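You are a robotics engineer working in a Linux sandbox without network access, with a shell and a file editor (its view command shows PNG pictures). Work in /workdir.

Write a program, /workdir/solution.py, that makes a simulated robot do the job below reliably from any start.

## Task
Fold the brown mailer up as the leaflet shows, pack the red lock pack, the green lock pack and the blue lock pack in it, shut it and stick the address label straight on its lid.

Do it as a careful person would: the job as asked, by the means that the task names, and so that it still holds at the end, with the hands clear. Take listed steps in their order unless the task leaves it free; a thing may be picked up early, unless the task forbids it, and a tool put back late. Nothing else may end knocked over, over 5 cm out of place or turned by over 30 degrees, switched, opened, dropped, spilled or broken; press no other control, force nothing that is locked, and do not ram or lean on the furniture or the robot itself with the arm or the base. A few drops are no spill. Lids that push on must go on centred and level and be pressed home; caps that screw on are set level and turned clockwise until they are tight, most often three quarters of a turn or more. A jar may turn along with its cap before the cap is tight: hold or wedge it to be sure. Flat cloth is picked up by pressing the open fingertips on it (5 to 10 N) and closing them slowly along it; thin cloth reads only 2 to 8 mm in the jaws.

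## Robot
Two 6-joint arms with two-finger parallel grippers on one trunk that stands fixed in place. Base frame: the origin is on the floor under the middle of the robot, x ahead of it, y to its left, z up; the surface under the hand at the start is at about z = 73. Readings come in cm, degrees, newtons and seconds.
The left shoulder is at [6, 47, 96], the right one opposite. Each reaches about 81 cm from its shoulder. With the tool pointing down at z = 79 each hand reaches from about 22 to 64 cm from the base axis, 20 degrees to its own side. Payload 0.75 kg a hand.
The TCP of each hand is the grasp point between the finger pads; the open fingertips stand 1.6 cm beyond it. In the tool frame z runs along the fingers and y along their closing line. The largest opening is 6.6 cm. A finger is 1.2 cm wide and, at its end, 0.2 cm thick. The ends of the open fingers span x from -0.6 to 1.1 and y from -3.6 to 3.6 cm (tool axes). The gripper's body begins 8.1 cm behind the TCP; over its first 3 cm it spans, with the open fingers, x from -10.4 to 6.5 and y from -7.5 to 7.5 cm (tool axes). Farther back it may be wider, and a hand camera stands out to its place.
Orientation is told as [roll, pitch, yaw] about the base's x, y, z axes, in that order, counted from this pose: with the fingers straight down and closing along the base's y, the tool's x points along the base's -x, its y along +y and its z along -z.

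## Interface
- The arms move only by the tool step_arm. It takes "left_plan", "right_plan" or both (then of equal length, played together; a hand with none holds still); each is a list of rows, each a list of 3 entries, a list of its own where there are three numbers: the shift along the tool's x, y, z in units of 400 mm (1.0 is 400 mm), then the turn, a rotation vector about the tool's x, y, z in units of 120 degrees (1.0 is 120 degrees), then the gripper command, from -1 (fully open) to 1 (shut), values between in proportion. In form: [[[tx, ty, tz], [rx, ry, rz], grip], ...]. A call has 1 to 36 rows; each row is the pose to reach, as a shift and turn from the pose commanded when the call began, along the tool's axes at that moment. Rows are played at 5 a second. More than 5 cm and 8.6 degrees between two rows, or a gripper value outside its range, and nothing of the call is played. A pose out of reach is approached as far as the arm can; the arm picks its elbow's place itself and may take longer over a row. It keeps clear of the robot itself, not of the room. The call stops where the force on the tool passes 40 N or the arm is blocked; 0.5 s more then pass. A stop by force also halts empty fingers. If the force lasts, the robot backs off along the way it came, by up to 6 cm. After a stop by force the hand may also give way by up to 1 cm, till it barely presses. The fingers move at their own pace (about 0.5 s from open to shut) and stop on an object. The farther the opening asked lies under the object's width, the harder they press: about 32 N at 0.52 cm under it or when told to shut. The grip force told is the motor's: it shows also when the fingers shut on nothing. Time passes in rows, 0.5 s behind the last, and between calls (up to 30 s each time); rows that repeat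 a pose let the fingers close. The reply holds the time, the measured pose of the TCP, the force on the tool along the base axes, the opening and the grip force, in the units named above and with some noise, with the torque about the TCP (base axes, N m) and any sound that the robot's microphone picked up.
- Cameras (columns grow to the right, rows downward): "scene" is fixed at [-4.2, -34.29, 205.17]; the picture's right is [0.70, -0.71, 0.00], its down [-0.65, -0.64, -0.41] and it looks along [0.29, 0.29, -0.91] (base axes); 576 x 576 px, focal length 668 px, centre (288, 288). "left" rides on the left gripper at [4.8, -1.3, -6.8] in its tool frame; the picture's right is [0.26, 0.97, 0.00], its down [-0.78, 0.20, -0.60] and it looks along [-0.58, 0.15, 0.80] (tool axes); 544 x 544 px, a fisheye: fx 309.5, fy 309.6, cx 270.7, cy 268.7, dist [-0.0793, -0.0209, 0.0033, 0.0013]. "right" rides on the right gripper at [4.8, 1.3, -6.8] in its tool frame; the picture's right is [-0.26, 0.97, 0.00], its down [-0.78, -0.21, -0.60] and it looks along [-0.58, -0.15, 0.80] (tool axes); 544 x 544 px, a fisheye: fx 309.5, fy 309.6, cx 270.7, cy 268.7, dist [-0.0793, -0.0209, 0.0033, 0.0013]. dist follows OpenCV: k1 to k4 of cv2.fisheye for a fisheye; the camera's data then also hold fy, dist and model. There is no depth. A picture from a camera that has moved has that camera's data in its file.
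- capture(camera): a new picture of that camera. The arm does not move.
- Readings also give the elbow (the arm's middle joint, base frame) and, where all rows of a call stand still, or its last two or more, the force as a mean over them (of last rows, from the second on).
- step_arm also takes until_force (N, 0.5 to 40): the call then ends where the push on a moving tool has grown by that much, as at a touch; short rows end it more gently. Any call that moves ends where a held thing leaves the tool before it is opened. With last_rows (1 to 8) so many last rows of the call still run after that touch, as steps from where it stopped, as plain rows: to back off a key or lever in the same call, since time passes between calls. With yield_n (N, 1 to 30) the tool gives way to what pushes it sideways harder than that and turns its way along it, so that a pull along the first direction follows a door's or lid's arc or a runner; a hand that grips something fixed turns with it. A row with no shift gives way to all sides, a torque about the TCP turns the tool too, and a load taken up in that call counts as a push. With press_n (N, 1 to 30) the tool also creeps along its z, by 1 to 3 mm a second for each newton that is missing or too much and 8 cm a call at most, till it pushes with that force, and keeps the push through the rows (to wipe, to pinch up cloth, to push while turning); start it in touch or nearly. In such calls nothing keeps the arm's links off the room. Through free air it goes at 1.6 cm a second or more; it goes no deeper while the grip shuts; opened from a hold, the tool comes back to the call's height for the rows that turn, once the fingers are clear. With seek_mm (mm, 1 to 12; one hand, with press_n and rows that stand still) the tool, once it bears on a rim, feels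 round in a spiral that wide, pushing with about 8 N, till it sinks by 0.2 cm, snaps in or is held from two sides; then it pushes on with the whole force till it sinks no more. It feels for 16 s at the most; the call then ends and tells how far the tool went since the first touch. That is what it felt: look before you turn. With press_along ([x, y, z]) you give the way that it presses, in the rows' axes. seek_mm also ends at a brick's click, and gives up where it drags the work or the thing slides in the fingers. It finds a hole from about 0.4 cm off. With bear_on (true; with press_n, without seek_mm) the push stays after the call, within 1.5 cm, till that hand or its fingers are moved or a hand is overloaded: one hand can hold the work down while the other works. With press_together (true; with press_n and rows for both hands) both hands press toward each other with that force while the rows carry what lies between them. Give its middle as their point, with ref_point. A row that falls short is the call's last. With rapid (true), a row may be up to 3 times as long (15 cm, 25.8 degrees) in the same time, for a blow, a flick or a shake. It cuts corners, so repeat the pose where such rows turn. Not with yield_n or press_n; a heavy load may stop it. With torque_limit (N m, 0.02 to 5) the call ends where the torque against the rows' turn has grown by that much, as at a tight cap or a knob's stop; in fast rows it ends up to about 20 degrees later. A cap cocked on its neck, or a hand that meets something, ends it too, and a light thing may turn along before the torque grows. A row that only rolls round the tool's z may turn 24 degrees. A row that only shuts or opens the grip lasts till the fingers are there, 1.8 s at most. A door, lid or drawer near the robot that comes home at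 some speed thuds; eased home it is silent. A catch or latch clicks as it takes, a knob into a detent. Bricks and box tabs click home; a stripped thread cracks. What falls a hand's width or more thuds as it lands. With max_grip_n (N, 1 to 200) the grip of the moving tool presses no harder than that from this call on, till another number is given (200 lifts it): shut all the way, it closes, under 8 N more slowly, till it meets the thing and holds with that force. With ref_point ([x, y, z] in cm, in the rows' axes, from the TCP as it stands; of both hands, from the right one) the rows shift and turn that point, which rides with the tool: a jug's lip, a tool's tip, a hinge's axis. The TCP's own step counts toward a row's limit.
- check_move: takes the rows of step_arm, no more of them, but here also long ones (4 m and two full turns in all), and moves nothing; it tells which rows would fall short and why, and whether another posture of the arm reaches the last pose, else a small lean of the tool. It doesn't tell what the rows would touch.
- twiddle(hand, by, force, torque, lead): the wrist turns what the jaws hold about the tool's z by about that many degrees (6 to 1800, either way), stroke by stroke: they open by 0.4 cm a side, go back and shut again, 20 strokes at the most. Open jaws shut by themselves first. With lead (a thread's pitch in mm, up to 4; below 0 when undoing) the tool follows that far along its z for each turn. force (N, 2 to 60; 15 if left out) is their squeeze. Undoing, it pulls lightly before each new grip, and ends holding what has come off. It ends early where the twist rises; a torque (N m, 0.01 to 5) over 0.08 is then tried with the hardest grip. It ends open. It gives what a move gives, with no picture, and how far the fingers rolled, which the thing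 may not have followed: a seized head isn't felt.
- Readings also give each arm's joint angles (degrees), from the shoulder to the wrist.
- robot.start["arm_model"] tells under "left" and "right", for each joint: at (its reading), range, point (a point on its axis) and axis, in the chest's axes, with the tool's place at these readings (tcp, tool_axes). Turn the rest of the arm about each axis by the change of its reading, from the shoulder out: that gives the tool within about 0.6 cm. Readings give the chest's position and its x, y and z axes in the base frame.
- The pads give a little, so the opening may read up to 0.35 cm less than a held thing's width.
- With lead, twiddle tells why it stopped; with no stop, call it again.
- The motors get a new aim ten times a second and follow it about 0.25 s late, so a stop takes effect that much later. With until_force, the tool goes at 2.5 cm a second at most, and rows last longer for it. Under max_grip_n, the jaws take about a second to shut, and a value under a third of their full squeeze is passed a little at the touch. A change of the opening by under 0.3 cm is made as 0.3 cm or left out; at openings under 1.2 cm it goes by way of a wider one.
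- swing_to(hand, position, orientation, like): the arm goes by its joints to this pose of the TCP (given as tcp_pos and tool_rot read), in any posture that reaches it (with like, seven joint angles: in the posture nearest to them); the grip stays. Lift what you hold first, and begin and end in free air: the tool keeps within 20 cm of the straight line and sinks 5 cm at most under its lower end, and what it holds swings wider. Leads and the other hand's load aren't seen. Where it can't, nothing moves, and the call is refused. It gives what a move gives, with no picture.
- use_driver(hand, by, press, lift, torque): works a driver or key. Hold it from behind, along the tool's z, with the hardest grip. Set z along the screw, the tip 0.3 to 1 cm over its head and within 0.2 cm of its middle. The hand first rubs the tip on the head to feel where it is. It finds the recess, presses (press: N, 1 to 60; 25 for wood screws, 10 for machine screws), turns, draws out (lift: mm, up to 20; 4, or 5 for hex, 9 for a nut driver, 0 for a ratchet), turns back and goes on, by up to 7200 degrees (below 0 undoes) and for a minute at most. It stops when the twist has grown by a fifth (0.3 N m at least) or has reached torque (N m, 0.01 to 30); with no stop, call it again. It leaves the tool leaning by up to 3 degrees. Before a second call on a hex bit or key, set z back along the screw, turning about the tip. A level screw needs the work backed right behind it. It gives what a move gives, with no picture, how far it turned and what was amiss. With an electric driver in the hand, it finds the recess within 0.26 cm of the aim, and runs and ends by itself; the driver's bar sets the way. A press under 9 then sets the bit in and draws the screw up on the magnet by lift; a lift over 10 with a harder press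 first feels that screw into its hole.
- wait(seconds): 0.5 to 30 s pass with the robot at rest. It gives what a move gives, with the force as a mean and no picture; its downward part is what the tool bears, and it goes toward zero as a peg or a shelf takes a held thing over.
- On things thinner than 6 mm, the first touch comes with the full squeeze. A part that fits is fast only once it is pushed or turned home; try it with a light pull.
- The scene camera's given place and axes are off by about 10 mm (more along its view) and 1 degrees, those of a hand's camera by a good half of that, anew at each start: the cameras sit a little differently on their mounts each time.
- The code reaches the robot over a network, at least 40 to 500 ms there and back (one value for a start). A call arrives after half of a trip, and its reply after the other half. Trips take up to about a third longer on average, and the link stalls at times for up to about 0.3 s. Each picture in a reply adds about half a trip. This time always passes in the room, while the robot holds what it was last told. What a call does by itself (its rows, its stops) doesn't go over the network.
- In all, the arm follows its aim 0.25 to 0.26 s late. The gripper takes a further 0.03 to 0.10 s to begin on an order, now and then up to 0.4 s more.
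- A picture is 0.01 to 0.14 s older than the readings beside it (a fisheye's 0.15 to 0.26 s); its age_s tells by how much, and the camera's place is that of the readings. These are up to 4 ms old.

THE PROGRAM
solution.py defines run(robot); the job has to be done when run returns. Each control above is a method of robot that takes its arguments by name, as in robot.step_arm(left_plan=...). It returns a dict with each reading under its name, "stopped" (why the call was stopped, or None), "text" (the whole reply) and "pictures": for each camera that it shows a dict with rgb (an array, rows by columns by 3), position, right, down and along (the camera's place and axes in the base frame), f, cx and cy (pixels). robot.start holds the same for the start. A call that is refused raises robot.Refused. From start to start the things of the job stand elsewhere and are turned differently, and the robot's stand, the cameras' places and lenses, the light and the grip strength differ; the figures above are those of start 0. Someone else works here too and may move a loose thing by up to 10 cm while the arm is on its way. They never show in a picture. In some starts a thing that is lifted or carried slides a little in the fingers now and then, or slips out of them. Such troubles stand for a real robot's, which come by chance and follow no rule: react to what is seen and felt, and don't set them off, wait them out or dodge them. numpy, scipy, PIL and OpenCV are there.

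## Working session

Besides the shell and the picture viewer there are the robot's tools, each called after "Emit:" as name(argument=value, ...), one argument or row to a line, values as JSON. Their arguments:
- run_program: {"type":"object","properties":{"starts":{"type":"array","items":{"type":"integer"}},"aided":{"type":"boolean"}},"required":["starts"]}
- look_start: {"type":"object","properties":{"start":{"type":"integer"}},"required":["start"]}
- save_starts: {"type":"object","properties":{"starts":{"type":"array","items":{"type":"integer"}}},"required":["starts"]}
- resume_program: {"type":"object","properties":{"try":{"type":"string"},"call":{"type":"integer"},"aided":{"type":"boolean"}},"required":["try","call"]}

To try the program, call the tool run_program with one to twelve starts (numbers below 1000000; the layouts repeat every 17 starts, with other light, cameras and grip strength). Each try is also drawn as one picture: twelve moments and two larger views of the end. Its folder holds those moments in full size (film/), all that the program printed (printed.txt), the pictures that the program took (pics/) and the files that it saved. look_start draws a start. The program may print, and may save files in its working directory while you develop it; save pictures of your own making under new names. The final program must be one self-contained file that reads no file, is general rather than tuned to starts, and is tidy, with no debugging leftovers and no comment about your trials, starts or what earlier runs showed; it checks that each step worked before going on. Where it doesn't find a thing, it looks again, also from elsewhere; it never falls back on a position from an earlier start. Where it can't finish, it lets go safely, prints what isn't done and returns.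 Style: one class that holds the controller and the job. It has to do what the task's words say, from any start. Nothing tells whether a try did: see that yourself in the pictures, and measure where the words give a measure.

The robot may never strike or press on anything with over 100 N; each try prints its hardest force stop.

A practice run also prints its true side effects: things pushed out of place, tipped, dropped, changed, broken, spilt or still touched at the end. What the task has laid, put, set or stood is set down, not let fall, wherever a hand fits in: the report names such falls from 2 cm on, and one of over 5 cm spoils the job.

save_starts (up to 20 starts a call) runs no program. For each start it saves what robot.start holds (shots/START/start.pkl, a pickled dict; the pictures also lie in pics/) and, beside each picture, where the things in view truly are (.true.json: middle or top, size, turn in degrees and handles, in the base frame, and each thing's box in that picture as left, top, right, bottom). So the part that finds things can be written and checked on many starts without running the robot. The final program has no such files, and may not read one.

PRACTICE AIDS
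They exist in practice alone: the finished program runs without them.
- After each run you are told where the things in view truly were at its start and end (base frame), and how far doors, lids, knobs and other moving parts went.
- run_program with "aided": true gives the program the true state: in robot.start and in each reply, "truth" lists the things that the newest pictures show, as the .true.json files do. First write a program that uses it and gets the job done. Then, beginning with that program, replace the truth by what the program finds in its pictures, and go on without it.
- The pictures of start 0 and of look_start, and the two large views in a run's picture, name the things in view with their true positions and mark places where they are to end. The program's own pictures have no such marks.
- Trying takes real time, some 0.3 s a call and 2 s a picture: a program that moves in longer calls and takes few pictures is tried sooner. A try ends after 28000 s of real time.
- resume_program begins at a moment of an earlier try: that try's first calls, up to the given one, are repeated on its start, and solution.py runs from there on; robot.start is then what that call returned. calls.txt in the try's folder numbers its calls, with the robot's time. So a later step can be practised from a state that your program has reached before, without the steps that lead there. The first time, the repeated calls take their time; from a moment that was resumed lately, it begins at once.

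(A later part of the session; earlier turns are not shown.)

```bash
cd /workdir && cat src/60_shut.py src/70_label.py; sed -n 240,254p src/20_vision.py
```

```text
    # ------------------------------------------------------------------ shutting

    def lid_touch(self, hand, lid, y, ahead, width, finger, press=0):
        """The waypoint with the jaws astride the lid, a fingertip being this far ahead of the card's middle."""
        place = self.box @ frame(turn([0, -lid, 0]), [5.9, 0, 6.3 + CARD / 2])
        return self.tip(hand, [-ahead, y, 6.5], [60, 0, 90], width, finger, place, -press * UP)

    def take_lid(self):
        """Pinch the lid beside its left wing, set it upright and press the box on the table by it."""
        def at(lid, y, width, press=0):
            return self.lid_touch('left', lid, y, 0.4 * width / 6, width, 0, press)

        for _ in range(3):
            lid = self.fold['lid'] + self.fold['back'] - 90
            self.go(left=[at(lid, y, 6) for y in (19, 15.5)])
            self.move(left=at(lid, 6.5, 6), pace=2.0)
            self.move(left=[at(lid, 6.5, width) for width in (3, 1.5, 0.7, 0)], touching=True, rest=3)
            self.peek('right',tag='pinched')
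            if self.now['left_width'] > 0.1:
                self.move(left=[at(share * lid, 6.5, 0, press) for share, press in ((1, 3), (0.5, 6), (0, 10))],
                          pace=0.4, touching=True, rest=1)
                self.fold.update(back=90, lid=0)
                self.peek('right',tag='upright'); self.where('left')
                return
            self.move(left=[at(lid, y, 6) for y in (6.5, 6.5, 19)], touching=True)
            self.park()
            self.look({'lid': 30})
        raise Failed('the lid could not be taken hold of')

    def crease_tuck(self):
        """Push the tuck flap forward with the flank of the right hand's shut fingers, then down."""
        def at(x, z, push=0):
            return self.tip('right', [x, -1, z], [15, -38, 0], force=[-push, 0, 0])

        for ahead in (0, 1.0, 1.6):
            arc = [at(x - ahead, z, push) for x, z, push in ((1.5, 20.5, 3), (1.0, 19.3, 3), (0.8, 18, 3), (1.0, 16.6, 2), (1.6, 15.8, 0))]
            self.move(right=[self.tip('right', [12, 16, 28], [15, -38, 0]), at(13, 28), at(13, 20.6)])
            self.move(right=[at(6, 20.6, 3)] + arc, pace=1.0, touching=True, rest=5)
            self.peek('left'); self.where('right')
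            folded = apart(self.tool('right'), self.aimed('right'))[0] < 1.4
            self.move(right=[at(0.9, 18), at(1.0, 21), at(1.2, 25), self.tip('right', [3, 17, 24], [40, 0, 45])], touching=True)
            self.park('right')
            if folded:
                self.fold['tuck'] = 60
                return
        raise Failed('the tuck flap could not be folded')

    def wing_touch(self, hand, angle, reach=4.3):
        """The waypoint with the near fingertip on the outside of a wing and the far one behind the lid."""
        ahead = reach * sin(angle)
        width = np.interp(angle, [110, 135], [OPEN, ahead + 0.5])
        return self.lid_touch(hand, 0, 8.2 + reach * cos(angle), ahead, width, 1)

    def fold_wing(self, hand):
        """Push a wing round, pinch it on the lid and press the box on the table by it."""
        name = f'{hand} wing'
        for _ in range(3):
            start = self.fold[name] - 35
            self.move(**{hand: [self.wing_touch(hand, start, reach) for reach in (9, 4.6)]})
            arc = [self.wing_touch(hand, angle, np.interp(angle, [60, 100], [4.6, 4.3])) for angle in np.linspace(start + 15, 110, 11)]
            self.move(**{hand: arc[:5]}, pace=0.8, touching=True)
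            self.peek(hand)
            self.move(**{hand: arc[5:]}, pace=0.8, touching=True)
            self.peek(hand)
            self.move(**{hand: [self.wing_touch(hand, angle) for angle in (122, 135, 150, 165)]}, pace=0.6, touching=True, rest=2)
            if apart(self.tool(hand), self.aimed(hand))[0] < 1.2:
                self.move(**{hand: self.lid_touch(hand, 0, 4.2, 0, 0, 0)}, pace=0.4, touching=True, rest=3)
                self.peek(hand); self.where(hand)
                if 0.5 < self.now[hand + '_width'] < 1.3:
                    self.move(**{hand: self.lid_touch(hand, 0, 4.2, 0, 0, 0, 10)}, touching=True)
                    self.fold[name] = 100
                    return
            self.move(**{hand: [self.lid_touch(hand, 0, y, 0, OPEN, 0) for y in (7, 19)]}, pace=1.0, touching=True)
            self.park(hand)
            self.look({name: 100, 'lid': 4})
        raise Failed(f'the {name} could not be folded')

    def leave_wing(self, hand):
        way = ((165, 4.3), (135, 4.3), (110, 4.3), (80, 4.5), (50, 7), (25, 12))
        return [self.lid_touch(hand, 0, 4.2, 0, 0, 0)] + [self.wing_touch(hand, angle, reach) for angle, reach in way]

    def lid_push(self, lid, gap=0.1, press=0.0):
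        """The right hand's waypoint with its shut fingertips on the outside of the lid."""
        point = self.spot('lid', [21.4, 0, -gap], lid=lid)
        return self.tip('right', point, [18, np.interp(lid, [30, 70], [10, 0]), 0], force=-press * UP)

    def hinge_hold(self, lid, off=0.0, press=0.0):
        """The left hand's waypoint with one fingertip behind the back wall and the other on the lid."""
        low, high = np.array([6.35, 0, 5.0]), self.spot('lid', [17.3, 0, -0.2], lid=lid)
        line = low - high
        place = self.box @ frame(turn([0, np.degrees(np.arctan2(-line[2], line[0])), 0]), (low + high) / 2)
        return self.tip('left', [0, 0.9 * off, off], [42, 0, 90], min(OPEN, np.linalg.norm(line) - 0.2), place=place,
                        force=-press * UP)

    def tuck_push(self, lid, tuck, over, push=2.5, back=0.0):
        """The right hand's waypoint with its fingers' flank on the tuck flap, their tips this far over its edge."""
        x, _, z = self.spot('tuck', [29.35 - max(0, over), 0, 0], lid=lid, tuck=tuck)
        ahead = np.interp(lid + tuck, [100, 155, 190], [6, 2, -20])
        return self.tip('right', [x - back - 0.55 + 0.2 * min(0, over), 0, z + min(0, over) + 0.55 * sin(ahead)],
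                        [14, ahead, 0], force=[push, 0, 0])

    def lower_lid(self):
        """Press the lid down, by its tuck flap while it stands upright, else by its own face; it springs back halfway."""
        def on_tuck(lid, gap, tuck):
            point = self.spot('tuck', [26.5, 0, -gap], lid=lid, tuck=tuck)
            return self.tip('right', point, [20, np.interp(lid, [0, 60], [6, -4]), 0])

        start, tuck = self.fold['lid'], self.fold['tuck']
        if start < 18:
            above = on_tuck(start, 2.5, tuck)
            self.move(right=[(frame(None, [0, -15, 3]) @ above[0], *above[1:]), above])
            self.move(right=[on_tuck(angle, 0.2, bent) for angle, bent in np.linspace([start, tuck + 26], [62, tuck + 16], 8)],
                      pace=1.2, touching=True, rest=1)
            self.peek('scene'); self.where('right')
            self.move(right=[self.shifted('right', shift) for shift in ([0.5, 0, 4], [2, 0, 13])], pace=1.5, touching=True)
            self.fold['lid'] = 22
        else:
            behind = self.lid_push(start, 2)
            self.move(right=[(frame(None, shift) @ behind[0], *behind[1:]) for shift in ([1, -12, 8], [1, 0, 7], [0, 0, 0])])
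            self.move(right=[self.lid_push(angle) for angle in np.linspace(start + 5, 87, 7)], pace=1.2, touching=True, rest=10)
            self.peek('scene'); self.where('right')
            self.move(right=[self.lid_push(angle) for angle in (70, 50, 25)], touching=True)
            self.fold['lid'] = 50

    def tuck_in(self):
        """Bend the tuck flap in by its edge, slide up on its face and take it down behind the front wall.

        Gives whether the lid was felt to go home.
        """
        tuck, lid = self.fold['tuck'], self.fold['lid']
        pose, width, force = self.tuck_push(lid, tuck, -1.5, 0, 2.0)
        self.go(left=[self.hinge_hold(lid, off) for off in (5, 1.5)], right=[(frame(None, z * UP) @ pose, width, force) for z in (9, 0)])
        self.move(left=self.hinge_hold(lid), pace=1.0, rest=1)
        self.where('left',1); self.where('left',-1)
        self.move(right=[self.tuck_push(lid, angle, -1.5, np.interp(angle, [tuck, 90], [1, 2.5])) for angle in np.linspace(tuck, 104, 7)],
                  pace=0.6, touching=True)
        self.where('right'); self.peek('scene')
        self.move(left=self.hinge_hold(lid, 0, 3), right=self.tuck_push(lid, 107, 1.5), pace=0.5, touching=True)
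        self.where('right'); self.peek('scene')
        for angle in (lid + 3, 60, 68):
            self.move(left=self.hinge_hold(angle, 0, 3), right=self.tuck_push(angle, 125, 1.7), pace=0.4, touching=True)
            self.where('right', tag=str(angle)); self.where('left',1); self.peek('scene')
        self.move(left=self.hinge_hold(73, 0, 5), right=self.shifted('right', [-2.5, 0, 1]), pace=0.5, touching=True)
        self.peek('scene')
        self.move(right=[self.shifted('right', 6 * UP), self.lid_push(68, 1.5)], touching=True)
        self.move(left=self.hinge_hold(73, 5), right=self.lid_push(80), touching=True)
        self.move(right=[self.lid_push(90, press=press) for press in (3, 12)], pace=0.6, touching=True, rest=8)
        self.where('right'); self.peek('scene')
        if self.tip_at('right')[2] > 7.0:
            self.move(right=self.lid_push(90, press=22), touching=True, rest=8)
        home = 5.7 < self.tip_at('right')[2] < 7.0
        self.unhold('right', (0, 0, 9))
        self.fold.update(lid=91, tuck=89)
        return home

    # ------------------------------------------------------------------ the label

    def slide_shut_box(self, goal):
        """Slide the shut mailer under two fingertips."""
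        def at(share, height=0.0, press=0.0):
            pose, width, force = self.tip('left', [0, 0, 6.6 + height], [22, 0, 90], OPEN, place=between(self.box, goal, share))
            return pose, width, press * (0.35 * unit(goal[:3, 3] - self.box[:3, 3]) * (share > 0) - UP)

        self.move(left=[at(0, 5), at(0, 1)])
        self.move(left=[at(0), at(0, 0, 9)] + [at(share, 0, 9) for share in (0.05, 0.5, 1)], pace=1.0, touching=True)
        self.box = goal
        self.unhold('left')

    def find_label(self):
        """Look over the right of the table till the label is seen on its feeder."""
        for point, angles in (([36, 32, 22], [0, 10, 0]), ([29, 38, 22], [0, 5, 0]), ([46, 33, 22], [0, 15, 0]),
                              ([38, 44, 24], [0, 10, 0]), ([40, 22, 24], [-10, 10, 0])):
            self.move(right=self.tip('right', point, angles, OPEN, place=FLOOR), pace=4.0, rest=2)
            view = self.picture('right')
            rough = self.spot_label(view)
            self.label = None if rough is None else self.fit_label(view, rough, [0, 0, 5, 1, 1, 0.1])
            if self.label is not None:
                return
        raise Failed('the label was not found')

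    def label_pinch(self, place, x, z, tilt, width=0.0):
        """The right hand's waypoint along a label's axis, tilted down, with its lower fingertip here."""
        pose, width, force = self.tip('right', [x, 0, z], [0, tilt - 90, 90], width, 1, place)
        return pose @ self.swing, width, force

    def scoop(self, tilt, swing):
        """The waypoints that put the lower fingertip under the label's free end, and those that turn it up and pinch it."""
        end, aside = np.array([0.25, 0, 1.6]), turn([0, swing, 0])
        self.swing = frame(aside, end - aside @ end)
        z = -min(2 * sin(tilt), OPEN * cos(tilt) - 0.1)
        x, wide = -4.4 - z * cos(tilt) / sin(tilt), min(OPEN, (0.5 - z) / cos(tilt))
        under = [(x - 5 * cos(tilt) - 0.9, z + 5 * sin(tilt), wide), (-5.3, -0.2, wide), (x - 0.9, z - 0.1, wide), (x, z, wide)]
        pinch = [(x + 0.2, -0.5, 0.75 * wide), (x + 0.5, 0.7, 1.5), (x + 1.0, 1.9, 0.0)]
        return [[self.label_pinch(self.label, x, z, tilt, width) for x, z, width in way] for way in (under, pinch)]

    def choose_scoop(self):
        """The flattest tilt of the hand, and its least swing aside, with which the arm gets at the label."""
        def cost(choice):
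            under, pinch = self.scoop(*choice)
            strain = max(self.strain('right', pose, width, 1.0) for pose, width, _ in (under[0], under[2], pinch[2]))
            return strain + (choice[0] - 56) / 25 + abs(choice[1]) / 150

        return min(((tilt, swing) for tilt in range(56, 77, 4) for swing in (0, 12, 24, -12)), key=cost)

    def peel_label(self):
        """Scoop up the label's free end, pinch it and peel it off the feeder."""
        for _ in range(4):
            (tilt, swing), before = self.choose_scoop(), self.label
            say('   tilt',tilt,swing)
            self.go(right=self.scoop(tilt, swing)[0][0], rest=2)
            self.label = self.fit_label(self.picture('right'), before, [0, 0, 4, 1, 1, 0.3])
            if self.label is None:
                self.find_label()
            elif apart(before, self.label)[0] < 1.5:
                break
        say('   label at',self.label[:3,3],heading(self.label)); lab(self)
        under, pinch = self.scoop(tilt, swing)
        self.go(right=under[:2])
        self.move(right=under[2:], pace=0.6)
        self.where('right'); lab(self)
        self.move(right=pinch, pace=0.35, touching=True, rest=3)
        lab(self)
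        self.move(right=[self.label_pinch(self.label, 4.5 - 7.4 * cos(tilt), z, tilt) for z in (7.4 * sin(tilt), 10.5)],
                  pace=1.0, touching=True)

    def label_place(self):
        return self.box @ frame(None, [0, -2.3, 6.5])

    def label_over(self, place, angle, height=0.0):
        """The waypoint that has the label's far end this high over its place, and its near end raised by this angle."""
        return self.label_pinch(place, 4.5 - 7.45 * cos(angle), 7.45 * sin(angle) + height, 30)

    def held_label(self):
        """Show the label to the left hand over the lid; how it sits in the fingers, or None if it is not there."""
        self.go(right=[self.label_over(self.label_place(), 37, height) for height in (7, 2)])
        meant = self.tool('right') @ inverse(self.swing) @ frame([[0, -1, 0], [0, 0, -1], [1, 0, 0]], [0.25, 0, 1.6])
        meant = meant @ frame(turn([0, 7, 0])) @ frame(None, [2.9, 0, 0])
        for point, angles in (([4, 6, 17], [15, 10, 110]), ([8, 9, 13], [25, 10, 130])):
            self.move(left=self.tip('left', point, angles, OPEN), rest=2)
            seen = self.fit_label(self.picture('left'), meant, [1, 2, 6, 0.9, 0.7, 0.1])
            say('   held',None if seen is None else ((inverse(meant)@seen)[:3,3],turn_of((inverse(meant)@seen)[:3,:3]))); lab(self)
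            if seen is not None:
                grip = inverse(meant) @ seen
                return frame(turn([0, 0, heading(grip)]), grip[:3, 3] * [1, 1, 0])
        return None

    def lid_press(self, point, steps):
        """Move the left hand's shut fingertips over a point of the shut lid, through these (height, force)."""
        self.move(left=[self.tip('left', [*point[:2], 6.5 + height], [28, 16, 0], force=-force * UP) for height, force in steps],
                  pace=1.0, touching=True)

    def lay_label(self, grip):
        """Lay the label's far end on the lid, press it on, and draw the finger out from under the near end."""
        place = self.label_place() @ inverse(grip)
        self.go(right=self.label_over(place, 37, 1.2))
        self.move(right=[self.label_over(place, angle) for angle in (37, 30, 22, 14, 7)], pace=0.6, touching=True)
        lab(self)
        self.move(left=self.tip('left', [3.2, -2.3, 11], [28, 16, 0]))
        self.lid_press((3.2, -2.3), ((1, 0), (0, 0), (0, 8), (0, 8), (0, 0), (1, 0)))
        self.lid_press((1.0, -2.3), ((1, 0), (0, 0), (0, 8), (0, 8)))
        self.move(right=[self.label_pinch(place, x, z, 30, 1.6) for x, z in ((-2.9, 0.8), (-3.6, 0.5), (-5.8, 0.4), (-6, 5))],
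                  pace=0.5, touching=True)
        self.unhold('left')
        self.park('left')
        self.park('right')
        lab(self)

    def press_label(self):
        """Press the label on from end to end, and see that it lies straight."""
        def seen():
            self.move(left=self.tip('left', [0, 4, 14], [10, 0, 70], OPEN), rest=2)
            label = self.fit_label(self.picture('left'), self.label_place(), [0, 0, 8, 1.5, 1.5, 0.1])
            if label is None:
                raise Failed('the label is not seen on the lid')
            return inverse(self.box) @ label

        label = seen()
        for x in (3.4, 1.1, -1.1, -3.4):
            self.lid_press(carry(label, [x, 0, 0]), ((1.5, 0), (0, 0), (0, 8), (0, 8), (0, 8), (0, 0), (1.5, 0)))
        self.rise('left')
        label = seen()
        say('   stuck',label[:3,3],heading(label)); lab(self)
        self.park()
        if abs(heading(label)) > 8:
            raise Failed(f'the label sits {abs(heading(label)):.0f} degrees askew')
            turned, score = around @ frame(turn([0, 0, yaw])), 0
            for view, evidence, inside, outside in probes:
                card, clear = (self.sample(evidence, self.project(view, carry(turned, points) + shifts[:, None]))
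                               for points in (inside, outside))
                score = score + (card + np.minimum(card, -clear)).sum(1)
            if score.max() > most:
                best, most = frame(None, shifts[score.argmax()]) @ turned, score.max()
        return best

    def cover(self, views, box, fold):
        """How many more brown pixels than others the mailer would cover in these views."""
        points = [carry(pose, ring) for pose, ring in zip(self.panel_poses(box, fold), self.rings)]
        ends, total = np.cumsum([len(ring) for ring in self.rings])[:-1], 0.0
        for view in views:
            mask = np.zeros(view['card'].shape, np.uint8)
```

```bash
cd /workdir && cat src/50_fold.py
```

```text
    # ------------------------------------------------------------------ folding

    def spot(self, name, point, **angles):
        """Where in the box frame a point of a panel of the flat blank is, with some creases at other angles."""
        return carry(self.panel_poses(frame(), {**self.fold, **angles})[NAMES.index(name)], point)

    def catch_edge(self, hand, place, edge, length, squeeze, pitch=0, spin=0, gap=0.6):
        """Close one fingertip against a free edge while the other presses on the card; whether it grips.

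        In the frame of this place the flap points toward the hand's own side.
        """
        def at(roll, height, press=0.0, push=0.0):
            point = [edge[0], edge[1] + gap - OPEN / 2, height + 0.55 * abs(sin(pitch))]
            return self.tip(hand, point, [roll, pitch, spin], OPEN, place=place, force=[0, -push, -press])

        self.go(**{hand: [at(0, 5), at(0, 1.4)]})
        self.move(**{hand: [at(0, CARD), at(0, CARD, 10)]}, pace=0.7, touching=True)
        card = self.tip_at(hand, cos(spin))[2]
        self.move(**{hand: at(5, CARD, 10)}, touching=True)
        roll = np.clip(np.degrees((card - self.tip_at(hand, -cos(spin))[2] - 0.06) / (OPEN + 0.2)), -1, 4)
        self.move(**{hand: at(roll, CARD / 2, 16, 3)}, touching=True)
        self.play([{hand: (self.sent[hand], length - 1.8)}], max_grip_n=squeeze)
        say('   catch',squeeze,self.now[hand+'_width'],self.now[hand+'_grasp_force'],round(roll,1))
        return self.now[hand + '_width'] > length - 1.3

    def roll_up(self, hand, place, edge, length, most, **grasp):
        """Catch a flap's edge, roll it up as far as the arm reaches and let it go."""
        caught = self.catch_edge(hand, place, edge, length, **grasp)
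        start, width, force = self.aimed(hand), self.width[hand], self.force[hand]
        pivot = carry(place, [edge[0], SIDE[hand] * (edge[1] - length - 0.2), CARD / 2])

        def at(angle):
            rotation = turn(SIDE[hand] * angle * place[:3, 0])
            return frame(rotation, pivot - rotation @ pivot) @ start

        angle = caught * next((angle for angle in range(most, 20, -3) if self.strain(hand, at(angle)) < 0.3), 20)
        if caught:
            steps = (1, 2, 3.5, 6, *np.linspace(10, angle, angle // 4))
            self.move(**{hand: [(at(step), width, force) for step in steps]}, touching=True, rest=4)
            caught = self.now[hand + '_width'] > width + 0.4
        say('   roll',angle,caught,self.now[hand + '_width'])
        self.move(**{hand: [(at(angle), OPEN, share * force) for share in (0.3, 0)]}, touching=True, max_grip_n=200)
        self.move(**{hand: [self.shifted(hand, 3 * UP), (frame(None, 7 * UP) @ start, OPEN, np.zeros(3))]}, touching=True)
        return angle * caught

    def fork(self, angle, point, width=OPEN):
        """The left hand's waypoint with its lower fingertip on a point of the lid, the back wall being at this angle."""
        spin = np.interp(angle + self.fold['lid'], [0, 36, 150], [0, 40, 93])
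        return self.tip('left', self.spot('lid', point, back=angle), [58, 0, spin], width, finger=-1)

    def open_flap(self, hand, name, least, yaw, edge, length, most, squeeze=7, **grasp):
        """Roll a flap up by its edge till it stays open far enough for a finger; after a slip the grip is changed."""
        slips = 0
        for _ in range(10):
            if self.fold[name] > least:
                return
            angle = self.roll_up(hand, self.box @ frame(turn([0, 0, yaw])), edge, length, round(most - 0.7 * max(0, self.fold[name])),
                                 squeeze=squeeze + (0, 1, -1, 2)[slips % 4], **grasp)
            slips += not angle
            self.fold[name] = max(self.fold[name], 0.5 * (self.fold[name] + angle - 13))
            self.park(hand)
            self.look({name: 8, 'back': 4})
        raise Failed(f'the {name} flap could not be lifted off the table')

    def swing_back_wall(self, peak):
        """Push the back wall up to an angle with a finger behind the lid."""
        rest = self.fold['back']
        if rest < 15:
            x = 19.3
            self.go(left=[self.fork(0, [x, 16.5, z]) for z in (5, 0.7)])
            way = [self.fork(angle, [x, y, 0.45]) for angle, y in ((0, 14.5), (0, 9.0), (3, 8.4), (8, 7.6), (16, 7))]
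        else:
            x = 18.2
            self.go(left=[self.fork(rest, [x, 17, z]) for z in (2, -2.0)])
            way = [self.fork(rest, [x, 8.5, -2.0])]
        way += [self.fork(angle, [x, 7, 0]) for angle in (*np.arange(max(30, rest + 5), peak, 8), peak)]
        self.move(left=way, pace=1.2, touching=True)

    def leave_lid(self, start, rest):
        """Let the back wall swing back to its rest and draw the fingers out sideways."""
        way = [self.fork(angle, [18.5, 7, 0]) for angle in np.arange(start, rest - 15, -8)]
        self.move(left=way + [self.fork(rest - 15, [18.5, 18, 0])], pace=2.0, touching=True)
        self.fold['back'] = rest

    def bear_down(self, wall, press=0.0):
        """The left hand's waypoint that holds the back wall at this angle and pushes along the pinched lid."""
        slope = np.interp(wall, [92, 128, 150, 156, 166], [92, 74, 88, 92, 101])
        along = self.box[:3, :3] @ [cos(slope), 0, sin(slope)]
        return self.lid_pinch(wall, slope - wall, 0.3)[0], 0.0, -press * along

    def lid_pinch(self, wall, lid, width):
        """The left hand's waypoint with its far pad flat on the back of the lid."""
        place = self.box @ frame(turn([0, 90 - wall - lid, 0]), self.spot('back', [12.2, 0, CARD / 2], back=wall))
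        return self.tip('left', [CARD / 2 + 0.1, 7, 6], [54, 0, 90], width, -1, place)

    def set_back_wall(self, peak):
        """Overbend the back wall by pressing the lid down on it, edge on, and give the crease time to set."""
        def reached():
            return min(range(100, 180), key=lambda wall: apart(self.bear_down(wall)[0], self.tool('left'))[0])

        self.swing_back_wall(88)
        self.move(left=[self.lid_pinch(92, 0, width) for width in (5, 0.3)], pace=1.0, touching=True)
        self.grip('left', 0)
        self.where('left'); self.peek('left')
        self.move(left=[self.bear_down(wall, (wall - 98) / 4) for wall in range(98, 140, 8)], pace=0.4, touching=True)
        self.move(left=self.bear_down(148, 12), pace=0.4, touching=True)
        press = 16
        for force in np.linspace(30, 37, 16):
            done = self.move(left=self.bear_down(min(reached() + 4, peak + 3), press), pace=0.4, touching=True, rest=2)
            say('   bear',round(press,1),reached(),self.now['left_contact_force'])
            if reached() >= peak:
                break
            press = min(29, press + np.clip(0.6 * (force - np.linalg.norm(self.now['left_contact_force'])), -3, 3) if done else press - 3)
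        self.now = self.robot.wait(seconds=14)
        self.peek('left')
        self.move(left=[(self.lid_pinch(wall, 95 - wall, 0.3)[0], 0.0, np.zeros(3)) for wall in (154, 145)], pace=1.0, touching=True)
        self.move(left=[self.lid_pinch(118, -26, 2.5), self.lid_pinch(100, -30, 5)], pace=1.5, touching=True)
        self.fold.update({'back': 94, 'lid': -27, 'left back ear': -35, 'right back ear': -35})
        self.move(left=[self.fork(self.fold['back'], [18.5, y, -2]) for y in (7, 18)], pace=2.0, touching=True)

    def front_hook(self, angle, reach, drop=0.0, width=2.0):
        """The right hand's waypoint with its near fingertip behind the front wall."""
        point = [3.2, 5.9 + reach * cos(angle), CARD / 2 + reach * sin(angle) - drop]
        lean = np.interp(angle, [20, 60, 150], [2, 14, 8])
        return self.tip('right', point, [lean, 17, 0], width, -1, self.box @ frame(turn([0, 0, -90])))

    def sweep_front_wall(self, peak=146):
        """Hook the front wall's edge, push it over and give the crease time to set."""
        def hook(angles):
            return [self.front_hook(angle, 5.0, width=3.0) for angle in angles]

        rest = self.fold['front']
        if rest < 45:
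            drop = min(1.3, 6.3 * sin(rest) - 0.6)
            self.go(right=[self.front_hook(rest, 7.0, down, OPEN) for down in (-4, drop + 0.7 * sin(rest))])
            self.play([{'right': (self.sent['right'], 3.0)}], max_grip_n=4)
            width = self.now['right_width']
            way = [self.front_hook(angle, 7.1 - (OPEN - width) / 2, drop - 0.6 * max(0, sin(angle) - sin(rest)), width)
                   for angle in np.arange(rest + 2, 58, 5)]
            self.move(right=[(pose, 3.0, force) for pose, _, force in way], pace=0.8, touching=True)
            self.where('right',-1); self.peek('right')
        else:
            self.go(right=[self.front_hook(rest - 20, 6.0, down, 5) for down in (-5, 0)])
        self.move(right=hook(np.linspace(72, peak - 6, 8)), pace=1.0, touching=True, max_grip_n=200)
        aim = peak
        for _ in range(5):
            self.move(right=hook([aim]), pace=1.0, touching=True)
            x, _, z = self.tip_at('right', -1)
            short = peak - np.degrees(np.arctan2(z - CARD / 2, -x - 5.9))
            say('   front',round(aim),round(short,1),self.now['right_contact_force'])
            if short < 1.5:
                break
            aim = min(peak + 18, aim + short)
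        self.now = self.robot.wait(seconds=18)
        self.peek('right')
        self.move(right=hook(np.linspace(aim, 70, 7)) + [self.front_hook(70, 5, -6, 3.0)], pace=1.5, touching=True)
        self.fold.update({'front': 0.6 * peak, 'left front ear': -15, 'right front ear': -15})

    def ear_push(self, hand, wall, angle, lift=0.0):
        """The waypoint with the shut fingertips on the outside of an ear.

        The left ears are pushed low, to spare the walls, which nothing holds up yet.
        """
        name, back, low = f'{hand} {wall} ear', wall == 'back', hand == 'left'
        ahead = np.interp(angle, [-45, 0, 15, 70, 130], [0, 12, 14, -16, -20] if back else [-6, -12, -12, -6, -4])
        leans = [44, 46, 48] if low else [46, 30, 18] if back else [18, 18, 18]
        lean, height, reach = (np.interp(angle, [15, 80, 130], values)
                               for values in (leans, [7.4, 8.6, 8.2] if low else [8, 9.6, 9.8], [13.5, 13.1, 13.0]))
        upright = np.interp(angle, [-10, 15, 80], [self.fold[wall], 97, 94]) if low else 90
        point = self.spot(name, [height if back else -height, SIDE[hand] * reach, -0.3], **{wall: upright, name: max(angle, -40)})
        point[0] += np.sign(point[0]) * max(0, -40 - angle) / 10
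        return self.tip(hand, point * [1, SIDE[hand], 1] + lift * np.array([0, sin(lean), cos(lean)]), [lean, ahead, 0])

    def sweep_ear(self, hand, wall, peak):
        """Push an ear in, past its place."""
        name = f'{hand} {wall} ear'
        start = self.fold[name] - 25
        self.move(**{hand: [self.ear_push(hand, wall, start, lift) for lift in (8, 0)]})
        self.move(**{hand: [self.ear_push(hand, wall, angle) for angle in np.linspace(start + 16, peak, 13)]},
                  pace=1.2, touching=True, rest=8)
        self.peek(OTHER[hand],hand)
        self.move(**{hand: [self.ear_push(hand, wall, angle, lift) for angle, lift in ((100, 0), (70, 0.5), (60, 8))]},
                  touching=True)
        self.fold[name] = 0.56 * peak

    def side_touch(self, hand, y, z, lean, width, finger):
        """The waypoint with a fingertip here in the cross-section of this hand's side wall."""
        return self.tip(hand, [-0.8, y, z], [lean, np.interp(lean, [0, 25], [-14, -8]), 0], width, finger)

    def straddle(self, height, width, press=0):
        """The right hand's waypoint with one finger on the base and the other outside the front wall."""
        return self.tip('right', [-2.3, 5, height], [19, 3, -90], width, 1, force=-press * UP)

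    def wall_pinch(self, height, width, place=None, press=0):
        """The left hand's waypoint astride the finished left wall."""
        return self.tip('left', [-2, 9, height], [0, -15, 0], width, place=place, force=-press * UP)

    def grasp_box(self):
        """Take hold of the finished left wall."""
        for _ in range(3):
            self.go(left=[self.wall_pinch(height, 4.5) for height in (11, 7.5)])
            if self.move(left=self.wall_pinch(1.6, 4.5), pace=1.5):
                self.move(left=self.wall_pinch(1.6, 0), touching=True, rest=3)
                if 0.5 < self.now['left_width'] < 1.3:
                    return
            self.move(left=[self.shifted('left', z * UP, 4.5) for z in (0.1, 10)], touching=True)
            self.park()
            self.look()
        raise Failed('the box could not be taken hold of')

    def shift_box(self, goal):
        """Slide the box to a place by its left wall, which stays in the hand."""
        self.move(left=[self.wall_pinch(1.6, 0, between(self.box, goal, share), 3) for share in (0, 0.5, 1)],
                  pace=1.5, touching=True, rest=1)
        self.box = goal

    def put_box(self, goal):
        """Slide the box to a place and let go of its wall."""
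        self.shift_box(goal)
        self.move(left=[self.wall_pinch(height, 3) for height in (1.6, 1.6, 1.6, 10)], touching=True)
        self.park()
        self.look({'lid': 5})

    def right_side_place(self):
        """A place for the box where the right hand gets at its side, within reach and clear of the feeder."""
        def cost(place):
            poses = [place @ touch for touch in touches]
            cramped = max(self.strain('right', pose) for pose in poses) + self.strain('left', place @ hold)
            near = max(0, 2.0 - min(self.feeder_gap(pose) for pose in poses[:2]))
            return 5 * cramped + 3 * near + abs(heading(place)) / 12 + abs(place[0, 3] - 37) / 6 + abs(place[1, 3] - 6) / 8

        touches = [inverse(self.box) @ self.side_touch('right', *point)[0] for point in (
            (24.6, 1, 52, OPEN, -1), (20, 1, 52, OPEN, -1), (5.6, 6.7, -10, 0.4, 1), (8.5, 1.2, 0, 0.9, 1), (9, 8.3, 30, OPEN, -1))]
        hold = inverse(self.box) @ self.wall_pinch(1.6, 0)[0]
        return min((on_table(x, y, yaw) for x in (33, 36, 39) for y in range(2, 14, 2) for yaw in (0, 12)), key=cost)

    def roll_side(self, hand):
        """Raise a side wall, fold its inner half over the ears and pinch it flat against them; whether it lies flat."""
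        def follow(points, pace=1.0):
            done = self.move(**{hand: [self.side_touch(hand, *point) for point in points]}, pace=pace, touching=True, rest=1)
            self.where(hand,points[-1][-1],np.round(points[-1][:2],1))
            return done

        self.clicks = 0
        if self.fold[f'{hand} outer'] < 25:
            self.go(**{hand: [self.side_touch(hand, 24.6, z, 52, OPEN, -1) for z in (6, 0.75)]})
            arc = [(9.33 + 8.15 * cos(angle), CARD / 2 + 8.15 * sin(angle), np.interp(angle, [10, 90], [52, 30]), OPEN, -1)
                   for angle in (12, 24, 38, 52, 66, 80, 93)]
            follow([(17.6, 0.6, 52, OPEN, -1)] + arc + [(y, z, 30, OPEN, -1) for y, z in ((8.0, 7.7), (7.4, 7.2), (6.9, 6.7))])
            self.peek(hand)
            follow([(6.7, 6.7, 25, 0.4, -1)], 0.4)
            follow([(5.8, 6.7, -6, 0.4, 1)])
            follow([(5.7, 6.7, -12, 2.5, 1), (5.6, 6.7, -11, OPEN, 1)], 0.3)
            follow([(5.4, 5.6, 10, OPEN, 1), (5.3, 4.8, 3, 4.6, 1)], 0.8)
        else:  # it has sprung back: a push close to the top of the wall bends the first of the two creases further
            arc = [(9.33 + 5.4 * cos(angle), CARD / 2 + 5.4 * sin(angle), np.interp(angle, [40, 86], [52, 25]), OPEN, -1)
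                   for angle in np.linspace(self.fold[f'{hand} outer'] - 18, 86, 5)]
            self.go(**{hand: [self.side_touch(hand, arc[0][0] + off, arc[0][1] + off, *arc[0][2:]) for off in (5, 0)]})
            follow(arc + [(9.5, 5.6, 35, 2.2, -1)])
            self.peek(hand)
            follow([(9.5, 4.9, 22, 2.0, -1), (9.5, 4.3, 12, 2.0, -1)], 0.2)
        self.peek(hand)
        if hand == 'left':
            self.move(right=self.straddle(CARD, 4.3, 14), touching=True, rest=1)
        down, pinch = [(5.9, 3.6, 0, 3.7, 1), (6.9, 2.2, 0, 2.8, 1), (7.3, 1.3, 0, 2.6, 1)], [(8.95, 1.6, 0, 0, 0)]
        if (follow(down, 0.6) or follow(down[1:], 0.6)) and self.tip_at(hand)[2] < 2.6 and not follow(pinch, 0.15):
            follow(pinch, 0.15)
        flat = 0.6 < self.now[hand + '_width'] < 1.15
        self.peek(hand)
        if not flat:
            self.move(**{hand: [self.side_touch(hand, y, z, lean, OPEN, 1)
                                for y, z, lean in ((5.4, 5.6, 10), (6, 7, 15), (10, 11, 30), (12, 15, 30))]}, pace=1.2, touching=True)
        return flat

    def latch(self, hand):
        """Stroke down the pinched side wall, with a light grip that grows, till both its tabs have clicked into the base."""
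        def at(height, width, press=0):
            return *self.side_touch(hand, 9, height, 0, width, 0)[:2], -press * UP

        for squeeze in (7, 10, 13, 16, 16):
            if self.clicks > 1:
                break
            self.move(**{hand: [at(height, 1.7) for height in (1.6, 1.6, 1.6, 3)]}, pace=1.0, touching=True)
            self.move(**{hand: at(3, 0)}, touching=True, rest=5, max_grip_n=squeeze)
            self.move(**{hand: [at(2.5, 0, 8), at(0.9, 0, 8)]}, pace=0.4, touching=True, rest=1)
            self.where(hand,0,f'latch {squeeze}'); self.peek(hand)
        self.move(**{hand: [at(height, 3.5) for height in (1.2, 1.2, 1.2, 10)]}, touching=True, max_grip_n=200)
```

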